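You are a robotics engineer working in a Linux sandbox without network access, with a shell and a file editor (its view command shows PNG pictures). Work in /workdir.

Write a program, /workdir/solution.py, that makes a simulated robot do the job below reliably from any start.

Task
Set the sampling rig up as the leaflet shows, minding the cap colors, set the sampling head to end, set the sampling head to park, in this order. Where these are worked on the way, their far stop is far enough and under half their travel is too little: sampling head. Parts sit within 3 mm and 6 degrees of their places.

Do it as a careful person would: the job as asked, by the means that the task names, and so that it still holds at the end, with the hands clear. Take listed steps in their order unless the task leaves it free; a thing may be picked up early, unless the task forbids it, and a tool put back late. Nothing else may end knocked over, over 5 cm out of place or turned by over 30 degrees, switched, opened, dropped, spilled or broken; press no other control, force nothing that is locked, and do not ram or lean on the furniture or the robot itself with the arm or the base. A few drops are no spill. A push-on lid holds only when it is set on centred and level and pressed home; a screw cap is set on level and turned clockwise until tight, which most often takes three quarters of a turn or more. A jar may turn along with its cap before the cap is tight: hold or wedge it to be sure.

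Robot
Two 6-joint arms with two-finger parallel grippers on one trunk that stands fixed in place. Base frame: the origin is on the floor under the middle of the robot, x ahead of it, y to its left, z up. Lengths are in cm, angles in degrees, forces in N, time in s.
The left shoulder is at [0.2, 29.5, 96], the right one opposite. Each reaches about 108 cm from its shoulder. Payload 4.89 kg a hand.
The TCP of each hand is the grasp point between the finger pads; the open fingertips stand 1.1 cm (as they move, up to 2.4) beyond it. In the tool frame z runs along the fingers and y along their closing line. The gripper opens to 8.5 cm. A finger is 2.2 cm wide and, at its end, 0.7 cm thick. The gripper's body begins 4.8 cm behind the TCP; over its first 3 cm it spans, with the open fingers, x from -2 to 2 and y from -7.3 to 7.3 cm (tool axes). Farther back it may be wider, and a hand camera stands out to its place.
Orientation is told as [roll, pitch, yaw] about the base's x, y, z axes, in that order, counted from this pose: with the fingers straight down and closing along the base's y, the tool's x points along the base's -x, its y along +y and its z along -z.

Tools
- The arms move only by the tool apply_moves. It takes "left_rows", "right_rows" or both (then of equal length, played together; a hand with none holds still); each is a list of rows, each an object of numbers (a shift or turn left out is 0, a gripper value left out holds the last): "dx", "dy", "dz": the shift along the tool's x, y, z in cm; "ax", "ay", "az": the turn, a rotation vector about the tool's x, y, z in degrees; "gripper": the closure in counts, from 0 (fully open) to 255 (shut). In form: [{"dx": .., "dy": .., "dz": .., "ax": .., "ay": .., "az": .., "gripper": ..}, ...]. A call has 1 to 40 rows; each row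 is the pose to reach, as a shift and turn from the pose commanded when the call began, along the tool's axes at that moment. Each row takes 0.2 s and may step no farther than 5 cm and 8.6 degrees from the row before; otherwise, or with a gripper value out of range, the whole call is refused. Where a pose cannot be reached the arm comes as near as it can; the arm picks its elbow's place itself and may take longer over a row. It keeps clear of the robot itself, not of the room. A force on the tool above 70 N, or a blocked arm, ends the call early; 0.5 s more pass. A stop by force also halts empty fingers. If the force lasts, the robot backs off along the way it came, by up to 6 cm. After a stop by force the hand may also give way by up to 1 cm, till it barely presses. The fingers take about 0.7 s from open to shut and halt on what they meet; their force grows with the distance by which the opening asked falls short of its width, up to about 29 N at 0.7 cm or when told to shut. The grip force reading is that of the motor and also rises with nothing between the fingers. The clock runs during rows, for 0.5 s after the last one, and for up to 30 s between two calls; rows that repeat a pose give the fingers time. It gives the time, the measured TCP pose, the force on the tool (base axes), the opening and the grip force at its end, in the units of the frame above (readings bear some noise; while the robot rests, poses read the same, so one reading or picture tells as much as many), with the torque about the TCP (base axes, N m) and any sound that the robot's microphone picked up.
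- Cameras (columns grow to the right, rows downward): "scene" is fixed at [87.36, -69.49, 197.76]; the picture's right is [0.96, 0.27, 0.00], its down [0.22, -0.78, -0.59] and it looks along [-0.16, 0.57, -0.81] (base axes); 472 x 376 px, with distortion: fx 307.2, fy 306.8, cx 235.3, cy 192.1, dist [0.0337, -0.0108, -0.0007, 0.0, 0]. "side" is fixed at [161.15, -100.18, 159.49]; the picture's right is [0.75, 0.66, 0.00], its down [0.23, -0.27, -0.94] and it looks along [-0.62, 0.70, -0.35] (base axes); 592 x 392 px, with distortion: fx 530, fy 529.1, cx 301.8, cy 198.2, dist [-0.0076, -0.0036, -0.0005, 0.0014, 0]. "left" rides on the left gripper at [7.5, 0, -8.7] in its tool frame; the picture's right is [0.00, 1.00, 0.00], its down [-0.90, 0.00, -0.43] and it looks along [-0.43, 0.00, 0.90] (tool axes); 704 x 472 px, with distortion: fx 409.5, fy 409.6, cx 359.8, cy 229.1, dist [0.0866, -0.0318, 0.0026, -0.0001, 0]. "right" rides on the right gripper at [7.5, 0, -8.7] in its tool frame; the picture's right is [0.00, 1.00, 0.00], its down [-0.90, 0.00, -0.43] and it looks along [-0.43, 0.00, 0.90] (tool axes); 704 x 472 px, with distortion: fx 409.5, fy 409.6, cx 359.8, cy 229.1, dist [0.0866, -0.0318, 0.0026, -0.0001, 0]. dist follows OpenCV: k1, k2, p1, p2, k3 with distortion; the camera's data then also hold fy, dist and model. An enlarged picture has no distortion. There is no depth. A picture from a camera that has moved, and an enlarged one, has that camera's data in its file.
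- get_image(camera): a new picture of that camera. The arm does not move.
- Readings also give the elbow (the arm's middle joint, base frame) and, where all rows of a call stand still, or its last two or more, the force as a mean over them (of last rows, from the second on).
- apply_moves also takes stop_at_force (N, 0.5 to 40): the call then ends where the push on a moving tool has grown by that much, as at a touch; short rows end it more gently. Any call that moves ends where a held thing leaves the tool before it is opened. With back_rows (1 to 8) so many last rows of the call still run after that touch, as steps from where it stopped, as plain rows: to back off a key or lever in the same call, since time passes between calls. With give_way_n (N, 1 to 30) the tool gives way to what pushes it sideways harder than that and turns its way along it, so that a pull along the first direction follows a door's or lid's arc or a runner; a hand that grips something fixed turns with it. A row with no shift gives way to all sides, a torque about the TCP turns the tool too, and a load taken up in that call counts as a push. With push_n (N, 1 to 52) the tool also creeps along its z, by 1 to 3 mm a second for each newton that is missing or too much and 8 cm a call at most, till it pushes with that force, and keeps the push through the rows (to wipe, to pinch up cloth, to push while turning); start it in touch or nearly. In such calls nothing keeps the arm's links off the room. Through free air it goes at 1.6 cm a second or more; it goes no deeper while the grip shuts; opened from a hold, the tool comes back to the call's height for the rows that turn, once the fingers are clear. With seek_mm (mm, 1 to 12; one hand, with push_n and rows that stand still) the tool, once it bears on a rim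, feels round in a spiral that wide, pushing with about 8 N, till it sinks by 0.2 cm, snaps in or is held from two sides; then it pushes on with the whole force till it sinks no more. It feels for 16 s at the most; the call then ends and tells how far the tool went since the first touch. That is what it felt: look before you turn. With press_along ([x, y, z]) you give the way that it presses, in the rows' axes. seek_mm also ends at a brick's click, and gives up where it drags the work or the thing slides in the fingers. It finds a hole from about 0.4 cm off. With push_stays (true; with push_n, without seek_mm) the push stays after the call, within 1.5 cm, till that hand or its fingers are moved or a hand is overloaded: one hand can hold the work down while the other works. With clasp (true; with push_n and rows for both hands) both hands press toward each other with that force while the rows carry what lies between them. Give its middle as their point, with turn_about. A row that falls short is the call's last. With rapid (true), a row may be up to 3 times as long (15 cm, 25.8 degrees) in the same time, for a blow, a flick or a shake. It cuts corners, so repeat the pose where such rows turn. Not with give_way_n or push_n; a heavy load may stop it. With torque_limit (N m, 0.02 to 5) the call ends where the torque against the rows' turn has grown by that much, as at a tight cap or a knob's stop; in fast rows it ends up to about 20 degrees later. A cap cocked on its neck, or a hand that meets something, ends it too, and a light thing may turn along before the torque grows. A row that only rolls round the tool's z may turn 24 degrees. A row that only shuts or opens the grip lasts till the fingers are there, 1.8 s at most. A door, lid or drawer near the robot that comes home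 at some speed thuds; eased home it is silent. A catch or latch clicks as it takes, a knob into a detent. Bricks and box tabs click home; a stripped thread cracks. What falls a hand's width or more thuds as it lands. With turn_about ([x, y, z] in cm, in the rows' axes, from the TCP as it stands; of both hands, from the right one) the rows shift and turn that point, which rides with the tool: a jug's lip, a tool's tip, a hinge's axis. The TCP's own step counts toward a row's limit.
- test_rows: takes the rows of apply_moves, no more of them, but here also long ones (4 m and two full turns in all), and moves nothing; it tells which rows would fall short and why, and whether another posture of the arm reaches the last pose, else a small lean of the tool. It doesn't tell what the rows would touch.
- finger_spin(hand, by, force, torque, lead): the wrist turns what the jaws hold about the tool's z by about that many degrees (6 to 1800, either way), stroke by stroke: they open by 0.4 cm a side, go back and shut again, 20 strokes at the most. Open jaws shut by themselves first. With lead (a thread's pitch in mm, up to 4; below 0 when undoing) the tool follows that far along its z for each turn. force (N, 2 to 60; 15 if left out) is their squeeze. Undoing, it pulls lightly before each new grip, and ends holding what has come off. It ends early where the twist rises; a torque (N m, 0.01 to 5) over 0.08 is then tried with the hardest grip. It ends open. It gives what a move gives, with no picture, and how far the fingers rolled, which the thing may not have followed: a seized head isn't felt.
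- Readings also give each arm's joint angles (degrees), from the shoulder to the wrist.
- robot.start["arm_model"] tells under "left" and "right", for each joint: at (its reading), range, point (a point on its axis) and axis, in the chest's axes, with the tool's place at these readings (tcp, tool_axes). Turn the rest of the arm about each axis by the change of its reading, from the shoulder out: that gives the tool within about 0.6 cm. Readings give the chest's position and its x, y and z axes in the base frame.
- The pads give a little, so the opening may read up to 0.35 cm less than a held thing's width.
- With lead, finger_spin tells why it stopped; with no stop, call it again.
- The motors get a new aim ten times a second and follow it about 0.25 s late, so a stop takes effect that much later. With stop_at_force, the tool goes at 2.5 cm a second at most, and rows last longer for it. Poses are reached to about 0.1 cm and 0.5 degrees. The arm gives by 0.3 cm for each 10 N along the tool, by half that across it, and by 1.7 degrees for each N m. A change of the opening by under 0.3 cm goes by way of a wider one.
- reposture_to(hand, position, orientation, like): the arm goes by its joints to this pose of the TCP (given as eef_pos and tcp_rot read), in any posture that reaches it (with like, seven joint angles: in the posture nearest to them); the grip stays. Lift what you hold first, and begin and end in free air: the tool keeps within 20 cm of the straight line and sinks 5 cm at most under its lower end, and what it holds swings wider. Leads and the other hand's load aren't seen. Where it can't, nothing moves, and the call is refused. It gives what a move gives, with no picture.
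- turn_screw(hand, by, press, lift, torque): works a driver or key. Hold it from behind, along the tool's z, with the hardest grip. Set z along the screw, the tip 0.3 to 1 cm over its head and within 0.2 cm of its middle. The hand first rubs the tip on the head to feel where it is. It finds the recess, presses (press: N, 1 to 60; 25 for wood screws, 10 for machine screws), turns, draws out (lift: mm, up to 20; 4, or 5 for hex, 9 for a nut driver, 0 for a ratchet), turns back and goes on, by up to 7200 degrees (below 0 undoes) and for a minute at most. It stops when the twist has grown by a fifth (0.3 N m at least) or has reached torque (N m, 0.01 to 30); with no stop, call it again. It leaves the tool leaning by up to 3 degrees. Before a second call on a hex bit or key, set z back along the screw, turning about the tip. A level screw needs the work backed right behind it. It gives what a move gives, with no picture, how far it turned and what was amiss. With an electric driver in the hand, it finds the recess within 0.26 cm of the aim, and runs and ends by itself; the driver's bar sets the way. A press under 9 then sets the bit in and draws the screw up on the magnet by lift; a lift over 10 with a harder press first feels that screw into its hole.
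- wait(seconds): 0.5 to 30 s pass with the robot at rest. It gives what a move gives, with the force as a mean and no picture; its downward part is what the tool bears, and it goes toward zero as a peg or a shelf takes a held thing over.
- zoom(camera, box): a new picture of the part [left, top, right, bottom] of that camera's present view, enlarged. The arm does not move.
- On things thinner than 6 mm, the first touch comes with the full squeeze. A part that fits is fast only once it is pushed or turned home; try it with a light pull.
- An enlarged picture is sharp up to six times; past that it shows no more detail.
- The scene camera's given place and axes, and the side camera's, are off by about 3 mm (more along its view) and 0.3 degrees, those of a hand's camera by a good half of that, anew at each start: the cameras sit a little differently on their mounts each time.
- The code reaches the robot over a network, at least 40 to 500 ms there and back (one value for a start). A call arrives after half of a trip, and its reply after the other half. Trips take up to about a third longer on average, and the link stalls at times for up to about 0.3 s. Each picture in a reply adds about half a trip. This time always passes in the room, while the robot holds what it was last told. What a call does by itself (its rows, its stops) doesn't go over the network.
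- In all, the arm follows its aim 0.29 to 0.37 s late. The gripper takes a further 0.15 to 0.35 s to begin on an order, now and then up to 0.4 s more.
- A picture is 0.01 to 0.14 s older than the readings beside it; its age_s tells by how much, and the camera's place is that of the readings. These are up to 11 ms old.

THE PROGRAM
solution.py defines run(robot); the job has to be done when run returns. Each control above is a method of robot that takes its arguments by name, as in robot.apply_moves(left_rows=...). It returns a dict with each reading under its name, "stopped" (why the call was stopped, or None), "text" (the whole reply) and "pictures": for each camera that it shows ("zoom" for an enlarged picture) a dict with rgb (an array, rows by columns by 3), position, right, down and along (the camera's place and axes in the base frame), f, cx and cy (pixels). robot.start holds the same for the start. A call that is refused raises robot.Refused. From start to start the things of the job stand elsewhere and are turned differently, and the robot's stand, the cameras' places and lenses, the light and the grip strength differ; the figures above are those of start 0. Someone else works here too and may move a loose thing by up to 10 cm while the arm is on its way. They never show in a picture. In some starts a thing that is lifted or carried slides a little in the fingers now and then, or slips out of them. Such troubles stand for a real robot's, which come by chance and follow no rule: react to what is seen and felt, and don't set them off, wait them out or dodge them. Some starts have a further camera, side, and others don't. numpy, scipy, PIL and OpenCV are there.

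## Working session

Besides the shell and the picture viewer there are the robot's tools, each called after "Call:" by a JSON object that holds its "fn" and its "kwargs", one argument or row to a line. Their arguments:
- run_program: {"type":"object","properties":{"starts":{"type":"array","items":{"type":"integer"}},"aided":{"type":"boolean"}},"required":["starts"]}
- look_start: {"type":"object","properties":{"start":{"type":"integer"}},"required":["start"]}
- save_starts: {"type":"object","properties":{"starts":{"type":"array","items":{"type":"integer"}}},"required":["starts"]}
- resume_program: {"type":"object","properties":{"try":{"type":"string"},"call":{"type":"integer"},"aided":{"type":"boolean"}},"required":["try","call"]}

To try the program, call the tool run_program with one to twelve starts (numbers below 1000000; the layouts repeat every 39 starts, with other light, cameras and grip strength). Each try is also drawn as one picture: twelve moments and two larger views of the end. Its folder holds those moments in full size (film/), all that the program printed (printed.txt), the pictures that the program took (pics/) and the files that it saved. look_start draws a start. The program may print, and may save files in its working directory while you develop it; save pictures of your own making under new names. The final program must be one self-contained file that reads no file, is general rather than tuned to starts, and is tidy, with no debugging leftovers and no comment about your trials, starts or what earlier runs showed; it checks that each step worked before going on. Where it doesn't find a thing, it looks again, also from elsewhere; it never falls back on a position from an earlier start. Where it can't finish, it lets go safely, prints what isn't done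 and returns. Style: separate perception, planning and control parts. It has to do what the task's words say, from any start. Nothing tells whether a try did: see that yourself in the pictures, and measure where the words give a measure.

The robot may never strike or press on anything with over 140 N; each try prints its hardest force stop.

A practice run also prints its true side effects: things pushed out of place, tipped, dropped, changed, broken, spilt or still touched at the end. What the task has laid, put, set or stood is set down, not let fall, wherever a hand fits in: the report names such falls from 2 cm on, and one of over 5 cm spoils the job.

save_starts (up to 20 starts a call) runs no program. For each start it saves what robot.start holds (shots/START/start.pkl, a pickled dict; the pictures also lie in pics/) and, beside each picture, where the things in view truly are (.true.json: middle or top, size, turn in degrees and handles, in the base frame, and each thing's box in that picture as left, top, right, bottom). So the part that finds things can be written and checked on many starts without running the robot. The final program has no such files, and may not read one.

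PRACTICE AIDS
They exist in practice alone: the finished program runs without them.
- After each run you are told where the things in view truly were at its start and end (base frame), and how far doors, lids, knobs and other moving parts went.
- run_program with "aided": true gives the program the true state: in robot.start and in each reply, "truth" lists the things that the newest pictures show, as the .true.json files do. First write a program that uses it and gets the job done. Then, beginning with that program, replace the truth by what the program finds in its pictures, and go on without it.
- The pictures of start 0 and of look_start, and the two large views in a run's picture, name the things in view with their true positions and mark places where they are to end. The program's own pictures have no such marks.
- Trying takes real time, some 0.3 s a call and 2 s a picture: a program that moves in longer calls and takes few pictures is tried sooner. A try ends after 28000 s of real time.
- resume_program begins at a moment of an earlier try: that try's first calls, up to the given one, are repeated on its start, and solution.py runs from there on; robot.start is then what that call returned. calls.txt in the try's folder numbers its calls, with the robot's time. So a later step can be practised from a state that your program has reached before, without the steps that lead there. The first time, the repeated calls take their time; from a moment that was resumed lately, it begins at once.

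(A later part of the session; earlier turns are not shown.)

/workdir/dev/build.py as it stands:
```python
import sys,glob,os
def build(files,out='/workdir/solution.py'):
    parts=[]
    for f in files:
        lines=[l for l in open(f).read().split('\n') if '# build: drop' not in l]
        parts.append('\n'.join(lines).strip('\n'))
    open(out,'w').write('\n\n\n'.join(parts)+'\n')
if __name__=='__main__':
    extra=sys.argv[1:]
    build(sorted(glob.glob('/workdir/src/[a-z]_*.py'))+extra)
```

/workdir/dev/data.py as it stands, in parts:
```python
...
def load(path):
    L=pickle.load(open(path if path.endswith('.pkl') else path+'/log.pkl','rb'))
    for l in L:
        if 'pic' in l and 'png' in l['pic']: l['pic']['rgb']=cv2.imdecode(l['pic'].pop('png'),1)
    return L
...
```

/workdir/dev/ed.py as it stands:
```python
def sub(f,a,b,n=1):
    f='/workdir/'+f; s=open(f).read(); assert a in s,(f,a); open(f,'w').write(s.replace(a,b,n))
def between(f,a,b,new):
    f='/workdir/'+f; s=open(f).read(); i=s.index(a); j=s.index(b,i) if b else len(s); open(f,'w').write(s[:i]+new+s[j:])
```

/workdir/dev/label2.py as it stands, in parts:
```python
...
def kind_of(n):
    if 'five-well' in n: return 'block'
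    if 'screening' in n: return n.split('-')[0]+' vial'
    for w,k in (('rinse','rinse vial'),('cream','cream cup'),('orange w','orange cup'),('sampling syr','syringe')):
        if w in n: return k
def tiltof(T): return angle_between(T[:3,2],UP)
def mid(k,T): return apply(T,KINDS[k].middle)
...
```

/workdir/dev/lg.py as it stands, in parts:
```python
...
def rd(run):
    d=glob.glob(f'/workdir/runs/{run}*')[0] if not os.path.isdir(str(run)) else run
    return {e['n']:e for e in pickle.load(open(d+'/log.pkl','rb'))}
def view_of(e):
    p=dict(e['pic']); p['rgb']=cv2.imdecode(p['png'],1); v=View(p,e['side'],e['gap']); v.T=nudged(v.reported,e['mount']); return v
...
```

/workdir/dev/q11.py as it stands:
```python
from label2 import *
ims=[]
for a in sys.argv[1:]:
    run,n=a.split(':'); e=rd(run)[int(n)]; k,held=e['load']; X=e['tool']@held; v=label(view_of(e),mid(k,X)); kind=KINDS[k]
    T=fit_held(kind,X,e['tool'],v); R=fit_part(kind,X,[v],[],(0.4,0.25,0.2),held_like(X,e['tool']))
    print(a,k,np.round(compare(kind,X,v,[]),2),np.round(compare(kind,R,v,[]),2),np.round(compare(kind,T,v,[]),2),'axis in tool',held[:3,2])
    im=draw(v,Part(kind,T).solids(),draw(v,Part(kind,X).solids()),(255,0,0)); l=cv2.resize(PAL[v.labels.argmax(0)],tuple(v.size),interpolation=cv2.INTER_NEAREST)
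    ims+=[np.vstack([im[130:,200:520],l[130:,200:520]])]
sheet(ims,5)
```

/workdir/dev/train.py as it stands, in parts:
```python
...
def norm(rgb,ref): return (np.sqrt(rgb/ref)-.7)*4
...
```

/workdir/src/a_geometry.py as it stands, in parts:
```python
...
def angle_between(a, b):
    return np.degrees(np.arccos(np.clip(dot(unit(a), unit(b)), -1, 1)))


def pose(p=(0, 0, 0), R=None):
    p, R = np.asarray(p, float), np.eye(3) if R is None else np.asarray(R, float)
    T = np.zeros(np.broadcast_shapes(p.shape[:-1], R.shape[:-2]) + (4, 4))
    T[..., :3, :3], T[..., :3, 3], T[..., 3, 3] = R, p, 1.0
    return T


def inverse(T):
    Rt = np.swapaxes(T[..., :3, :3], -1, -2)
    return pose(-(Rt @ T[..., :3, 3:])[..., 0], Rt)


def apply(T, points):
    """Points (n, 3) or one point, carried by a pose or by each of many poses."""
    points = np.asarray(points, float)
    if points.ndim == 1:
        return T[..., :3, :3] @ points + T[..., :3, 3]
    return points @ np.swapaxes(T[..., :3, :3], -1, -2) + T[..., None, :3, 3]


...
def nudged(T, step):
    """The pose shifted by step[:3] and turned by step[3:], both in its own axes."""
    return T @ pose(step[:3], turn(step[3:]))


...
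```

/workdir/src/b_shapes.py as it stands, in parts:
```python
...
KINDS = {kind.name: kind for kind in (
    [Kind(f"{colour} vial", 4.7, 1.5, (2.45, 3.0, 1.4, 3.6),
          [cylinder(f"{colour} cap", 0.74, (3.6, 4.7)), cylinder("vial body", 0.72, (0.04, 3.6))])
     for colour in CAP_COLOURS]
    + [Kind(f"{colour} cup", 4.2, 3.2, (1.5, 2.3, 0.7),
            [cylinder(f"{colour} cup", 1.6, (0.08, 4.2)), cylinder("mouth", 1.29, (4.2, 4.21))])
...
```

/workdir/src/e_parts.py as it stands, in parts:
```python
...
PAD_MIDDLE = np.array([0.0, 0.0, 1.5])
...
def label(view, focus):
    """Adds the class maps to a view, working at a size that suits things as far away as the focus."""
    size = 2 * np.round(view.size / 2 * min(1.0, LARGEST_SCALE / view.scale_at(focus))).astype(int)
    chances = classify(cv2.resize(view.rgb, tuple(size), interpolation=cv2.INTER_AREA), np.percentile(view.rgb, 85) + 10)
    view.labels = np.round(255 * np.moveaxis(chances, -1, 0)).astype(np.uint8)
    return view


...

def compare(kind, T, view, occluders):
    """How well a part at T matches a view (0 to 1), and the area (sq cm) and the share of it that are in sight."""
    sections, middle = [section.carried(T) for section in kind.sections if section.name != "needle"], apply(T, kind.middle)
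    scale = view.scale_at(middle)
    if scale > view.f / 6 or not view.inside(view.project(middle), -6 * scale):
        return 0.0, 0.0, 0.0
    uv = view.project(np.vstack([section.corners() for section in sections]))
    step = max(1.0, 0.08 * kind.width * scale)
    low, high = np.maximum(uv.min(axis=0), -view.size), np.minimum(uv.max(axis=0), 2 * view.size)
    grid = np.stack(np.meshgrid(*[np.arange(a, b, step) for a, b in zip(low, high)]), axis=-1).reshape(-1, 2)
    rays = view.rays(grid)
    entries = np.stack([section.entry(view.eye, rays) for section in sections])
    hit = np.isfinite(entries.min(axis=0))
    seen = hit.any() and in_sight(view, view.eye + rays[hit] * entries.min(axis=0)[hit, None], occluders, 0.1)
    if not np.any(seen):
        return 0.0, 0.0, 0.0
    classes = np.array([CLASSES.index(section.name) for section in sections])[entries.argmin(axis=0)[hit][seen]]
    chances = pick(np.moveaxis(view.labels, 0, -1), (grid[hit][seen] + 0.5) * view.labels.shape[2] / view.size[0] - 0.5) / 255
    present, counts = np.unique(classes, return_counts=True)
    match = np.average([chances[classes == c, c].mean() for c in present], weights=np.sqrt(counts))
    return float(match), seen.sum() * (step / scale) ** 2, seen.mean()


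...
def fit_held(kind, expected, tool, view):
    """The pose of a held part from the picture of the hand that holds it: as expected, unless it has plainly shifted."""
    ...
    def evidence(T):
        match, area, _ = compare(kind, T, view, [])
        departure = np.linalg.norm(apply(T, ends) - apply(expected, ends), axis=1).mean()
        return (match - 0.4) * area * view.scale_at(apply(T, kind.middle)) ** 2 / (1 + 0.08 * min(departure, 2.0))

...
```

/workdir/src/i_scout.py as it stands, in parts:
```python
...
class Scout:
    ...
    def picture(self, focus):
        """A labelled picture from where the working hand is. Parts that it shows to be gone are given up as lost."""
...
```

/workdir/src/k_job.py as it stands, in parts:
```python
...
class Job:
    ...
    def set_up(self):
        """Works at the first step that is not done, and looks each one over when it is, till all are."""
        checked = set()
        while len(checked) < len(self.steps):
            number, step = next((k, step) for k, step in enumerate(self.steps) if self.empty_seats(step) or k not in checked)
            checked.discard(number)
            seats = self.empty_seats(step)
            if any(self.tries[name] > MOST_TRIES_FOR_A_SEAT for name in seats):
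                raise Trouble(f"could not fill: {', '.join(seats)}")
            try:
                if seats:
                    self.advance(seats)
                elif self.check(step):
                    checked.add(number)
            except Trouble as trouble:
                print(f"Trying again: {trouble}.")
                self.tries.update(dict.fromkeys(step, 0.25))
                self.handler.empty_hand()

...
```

View /workdir/v/a.png

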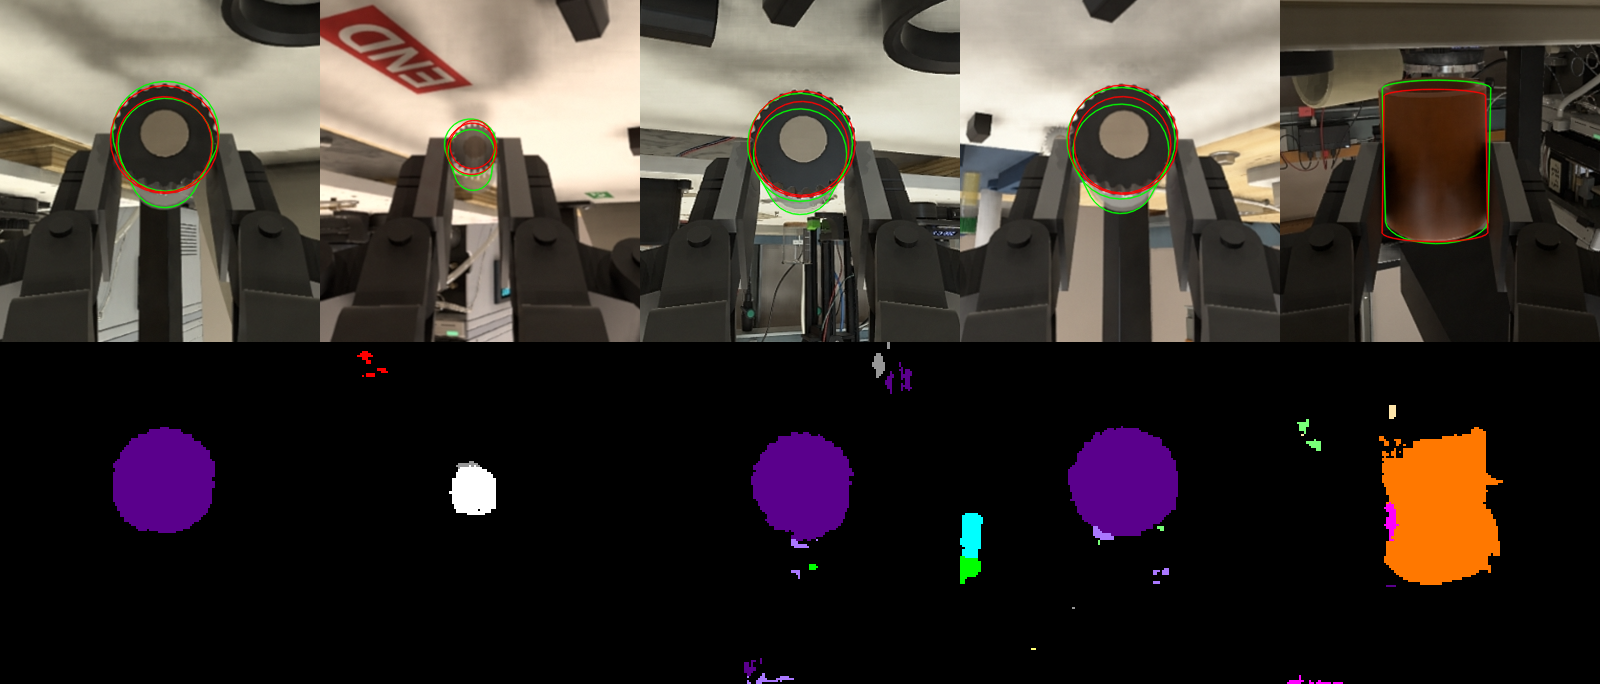

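```bash
cd /workdir; cat > dev/q12.py <<E
"""caches the labelled in-hand views"""
from label2 import *
out=[]
for d in sorted(sum((glob.glob(f'/workdir/runs/{a}*') for a in sys.argv[2:]),[])):
    if not os.path.exists(d+'/log.pkl'): continue
    for e in rd(d).values():
        if e['tag']!='look_in_hand': continue
        k,held=e['load']; X=e['tool']@held; ts=[t for t in e['truth'] if kind_of(t['name'])==k]
        if not ts or k=='syringe': continue
        t=min(ts,key=lambda t:np.linalg.norm(t['centre']-mid(k,X))); v=label(view_of(e),mid(k,X)); v.fingers; v.rgb=None
        import zlib
        out.append((d[-12:],e['n'],k,X,e['tool'],t,zlib.compress(pickle.dumps(v),1)))
pickle.dump(out,open(sys.argv[1],'wb')); print(len(out))
E
python3 dev/q12.py data/h1.pkl 018 021 & python3 dev/q12.py data/h2.pkl 019 020; wait; ls -la data/h?.pkl
cat > dev/q13.py <<E
from label2 import *
import zlib, e_parts
for a in sys.argv[2:]: exec(open(a).read(),e_parts.__dict__)
bad=tot=moved=0
for d,n,k,X,tool,t,v in pickle.load(open(sys.argv[1],'rb')):
    v=pickle.loads(zlib.decompress(v)); T=e_parts.fit_held(KINDS[k],X,tool,v); tot+=1
    er=lambda T:(float(round(np.linalg.norm(mid(k,T)-t['centre']),2)),float(round(tiltof(T)-t['tilt'],1)))
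    off=lambda T:er(T)[0]>.3 or abs(er(T)[1])>5
    if off(T) or off(X): bad+=off(T); print(d[:3]+d[-4:],n,k,er(X),'->',er(T) if T is not X else 'same','' if not off(T) else 'BAD' if off(X) else 'FALSE',flush=True)
print(bad,'of',tot)
E
python3 dev/q13.py data/h1.pkl > /tmp/a1.txt & python3 dev/q13.py data/h2.pkl > /tmp/a2.txt; wait; cat /tmp/a1.txt /tmp/a2.txt
```

```text
194
240
-rw-r--r-- 1 agent agent 12737912 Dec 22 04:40 data/h1.pkl
-rw-r--r-- 1 agent agent 13976828 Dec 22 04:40 data/h2.pkl
/01rt80 273 orange cup (0.14, 55.7) -> same BAD
/01rt85 107 red vial (0.11, 0.3) -> (1.43, 30.9) FALSE
/01rt85 265 rinse vial (2.32, -53.9) -> (0.47, -5.5) BAD
/01rt85 269 rinse vial (1.43, -7.9) -> (1.29, 8.8) BAD
/01rt85 271 rinse vial (1.31, -8.8) -> same BAD
/01rt87 260 rinse vial (0.39, 0.1) -> same BAD
/01rt90 211 cream cup (0.37, -1.8) -> (0.4, -1.1) BAD
/01rt90 213 cream cup (0.39, 0.1) -> same BAD
021t117 344 rinse vial (0.08, 0.2) -> (0.31, -7.6) FALSE
021t117 348 rinse vial (0.31, -7.1) -> same BAD
021t118 173 white vial (0.14, -0.2) -> (0.78, -18.4) FALSE
021t118 177 white vial (0.2, -8.0) -> same BAD
021t118 180 white vial (1.56, 0.3) -> (1.72, -7.9) BAD
021t118 452 yellow vial (0.7, -17.0) -> same BAD
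021t118 454 yellow vial (0.3, -9.0) -> same BAD
021t120 534 rinse vial (0.07, -0.1) -> (0.36, -7.8) FALSE
021t120 537 rinse vial (0.54, -8.0) -> same BAD
021t126 433 rinse vial (0.13, -0.1) -> (0.37, -7.8) FALSE
021t126 437 rinse vial (0.43, -6.9) -> same BAD
021t126 599 orange cup (0.73, -39.8) -> (0.39, -21.8) BAD
021t126 602 orange cup (0.94, -10.0) -> same BAD
021t131 627 red vial (0.43, -18.1) -> same BAD
021t135 258 white vial (0.34, 0.0) -> same BAD
021t135 261 white vial (0.62, -18.1) -> (1.59, -10.2) BAD
021t135 305 orange cup (0.86, -28.3) -> (0.28, 15.4) BAD
021t135 308 orange cup (0.24, 15.0) -> same BAD
021t135 437 orange cup (0.06, 1.8) -> (0.41, -15.6) FALSE
27 of 194
019t102 253 rinse vial (0.67, -3.8) -> same BAD
019t102 279 rinse vial (0.33, 0.1) -> same BAD
019t103 89 white vial (0.24, -0.7) -> (0.61, 44.4) FALSE
/01rt93 88 blue vial (0.37, -0.9) -> same BAD
/01rt98 142 block (0.45, -1.9) -> same BAD
020t111 328 rinse vial (0.41, -0.7) -> same BAD
020t112 241 orange cup (0.6, -167.8) -> same BAD
020t112 248 orange cup (0.66, -169.9) -> same BAD
020t114 158 red vial (0.61, 0.1) -> (0.15, 0.2) 
020t115 126 white vial (0.32, -0.7) -> same BAD
9 of 240
```

```bash
cd /workdir; python3 dev/q11.py 018_start85:107 019_start103:89 018_start85:265 020_start114:158 019_start102:253
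```

```text
018_start85:107 red vial [0.38 6.85 0.98] [0.38 6.85 0.99] [0.49 5.9  1.  ] axis in tool [-0.7  -0.   -0.71]
019_start103:89 white vial [0.5  6.87 1.  ] [0.53 6.61 0.96] [0.64 5.17 1.  ] axis in tool [-0.97  0.   -0.26]
018_start85:265 rinse vial [ 0.48 11.89  0.9 ] [ 0.47 11.99  0.9 ] [ 0.68 16.96  0.95] axis in tool [ 0.26  0.   -0.97]
020_start114:158 red vial [0.66 5.03 0.93] [0.78 5.13 0.95] [0.9  5.11 0.98] axis in tool [ 0.  0. -1.]
019_start102:253 rinse vial [0.92 9.28 0.97] [0.93 9.28 0.97] [0.92 9.28 0.97] axis in tool [ 0.59  0.   -0.8 ]
```

View /workdir/v/a.png

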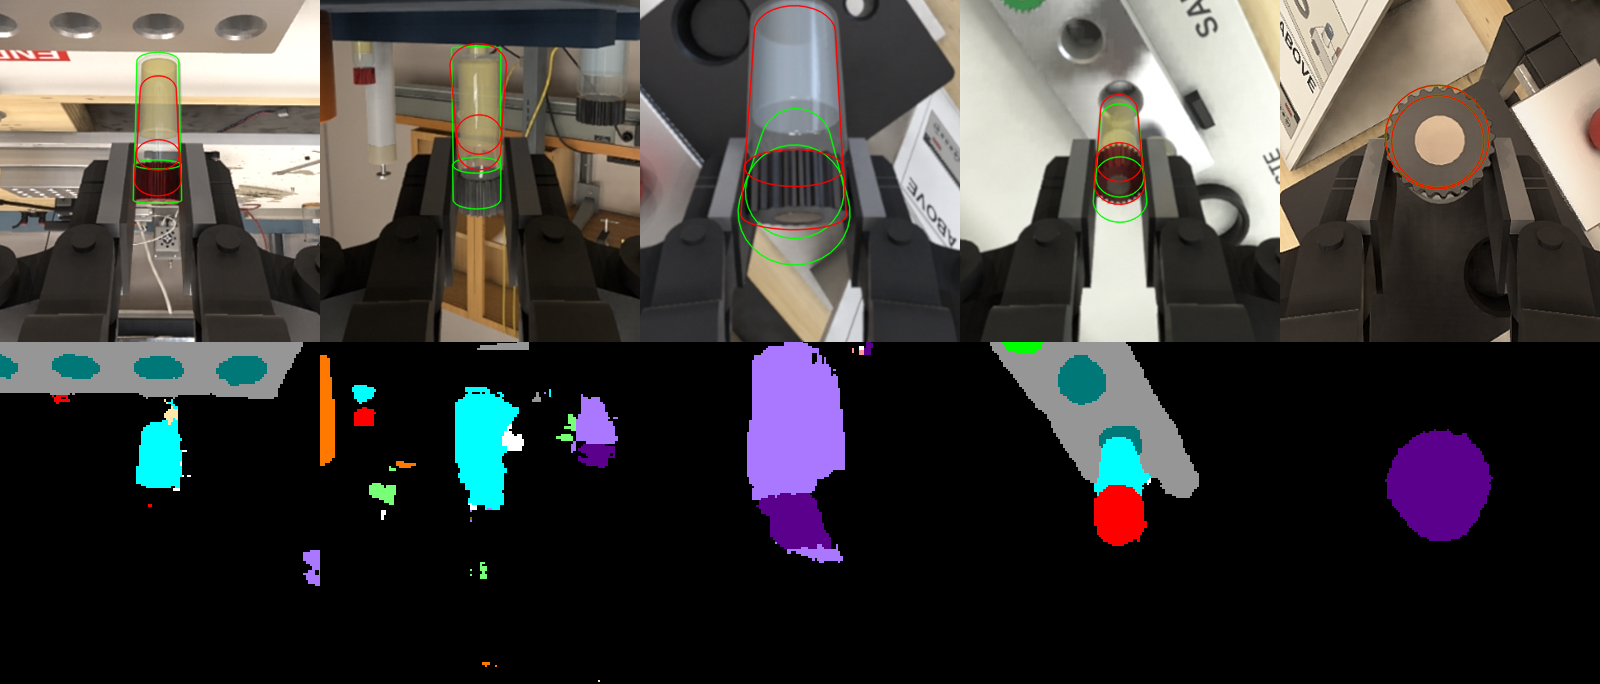

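```bash
cd /workdir/dev; python3 - <<E
from ed import *
sub('src/e_parts.py','''def compare(kind, T, view, occluders):
    """How well a part at T matches a view (0 to 1), and the area (sq cm) and the share of it that are in sight."""''','''def compare(kind, T, view, occluders, by_area=False):
    """How well a part at T matches a view (0 to 1), and the area (sq cm) and the share of it that are in sight.

    Unless by_area is set, small sections such as a cap count for more than their share of the picture.
    """''')
sub('src/e_parts.py','weights=np.sqrt(counts))','weights=counts if by_area else np.sqrt(counts))')
sub('src/e_parts.py','''        match, area, _ = compare(kind, T, view, [])
        departure = np.linalg.norm(apply(T, ends) - apply(expected, ends), axis=1).mean()
        return (match - 0.4)''','''        match, area, _ = compare(kind, T, view, [], BYAREA)
        departure = np.linalg.norm(apply(T, ends) - apply(expected, ends), axis=1).mean()
        return (match - TH)''')
E
cat > q14.py <<E
"""false alarms and recall on made-up slips"""
from label2 import *
import zlib, e_parts
H=[h for f in ('h1','h2') for h in pickle.load(open(f'/workdir/data/{f}.pkl','rb'))]
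for setting in sys.argv[1:]:
    exec(setting,e_parts.__dict__); rng=np.random.default_rng(0); false=[]; res=[]
    for d,n,k,X,tool,t,v in H:
        er=lambda T:(np.linalg.norm(mid(k,T)-t['centre']),abs(tiltof(T)-t['tilt']))
        if er(X)[0]>.25 or er(X)[1]>3: continue
        v=pickle.loads(zlib.decompress(v)); T=e_parts.fit_held(KINDS[k],X,tool,v)
        if er(T)[0]>.3 or er(T)[1]>5: false.append(f'{d[-3:]}:{n}')
        if n%2: continue
        pads=tool@pose(PAD_MIDDLE); down=-tool[2,:3]*[1,0,1]
        s=[*(-down*rng.uniform(.4,1)),0,0,0] if rng.random()<.5 else [*(-down*rng.uniform(0,.4)),0,rng.choice([-1,1])*rng.uniform(10,35)*(.3 if k=='block' else 1),0]
        Y=nudged(pads,s)@inverse(pads)@X; T=e_parts.fit_held(KINDS[k],Y,tool,v)
        foot=lambda T:np.linalg.norm((T[:3,3]-X[:3,3])[:2]); res.append((foot(Y),foot(T),angle_between(T[:3,2],X[:3,2])))
    r=np.array(res); print(setting,'false',len(false),false,'| made-up',len(r),'foot>.3 before',(r[:,0]>.3).sum(),'after',(r[:,1]>.3).sum(),'>.6',(r[:,1]>.6).sum(),'tilt>10',(r[:,2]>10).sum(),flush=True)
E
time (python3 q14.py "BYAREA=False;TH=.4" "BYAREA=True;TH=.15" > /tmp/a1.txt & python3 q14.py "BYAREA=True;TH=.4" "BYAREA=True;TH=.25" > /tmp/a2.txt; wait); cat /tmp/a1.txt /tmp/a2.txt
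```

```text
BYAREA=False;TH=.4 false 7 ['t85:107', '117:344', '118:173', '120:534', '126:433', '135:437', '103:89'] | made-up 191 foot>.3 before 100 after 81 >.6 48 tilt>10 59
BYAREA=True;TH=.15 false 0 [] | made-up 191 foot>.3 before 100 after 99 >.6 68 tilt>10 74
BYAREA=True;TH=.4 false 1 ['t85:107'] | made-up 191 foot>.3 before 100 after 78 >.6 45 tilt>10 55
BYAREA=True;TH=.25 false 0 [] | made-up 191 foot>.3 before 100 after 97 >.6 59 tilt>10 73
real	7m11.899s
user	12m30.330s
sys	0m0.433s
```

```bash
cd /workdir/dev; python3 - <<E
from ed import *
sub('src/e_parts.py','compare(kind, T, view, [], BYAREA)','compare(kind, T, view, [], by_area=True)')
sub('src/e_parts.py','(match - TH)','(match - 0.36)')
sub('src/k_job.py','''    except Trouble as trouble:
        print(f"Stopped: {trouble}. Not done''','''    except (Trouble, robot.Refused, np.linalg.LinAlgError) as trouble:
        print(f"Stopped: {trouble}. Not done''')
E
cd ..; python3 dev/build.py dev/spy.py; python3 -c "import solution"; python3 -c "
print([(n,n%39) for n in (119,151,186,165,166,169,173,174,178,158,190,160)])"
```

```text
[(119, 2), (151, 34), (186, 30), (165, 9), (166, 10), (169, 13), (173, 17), (174, 18), (178, 22), (158, 2), (190, 34), (160, 4)]
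```

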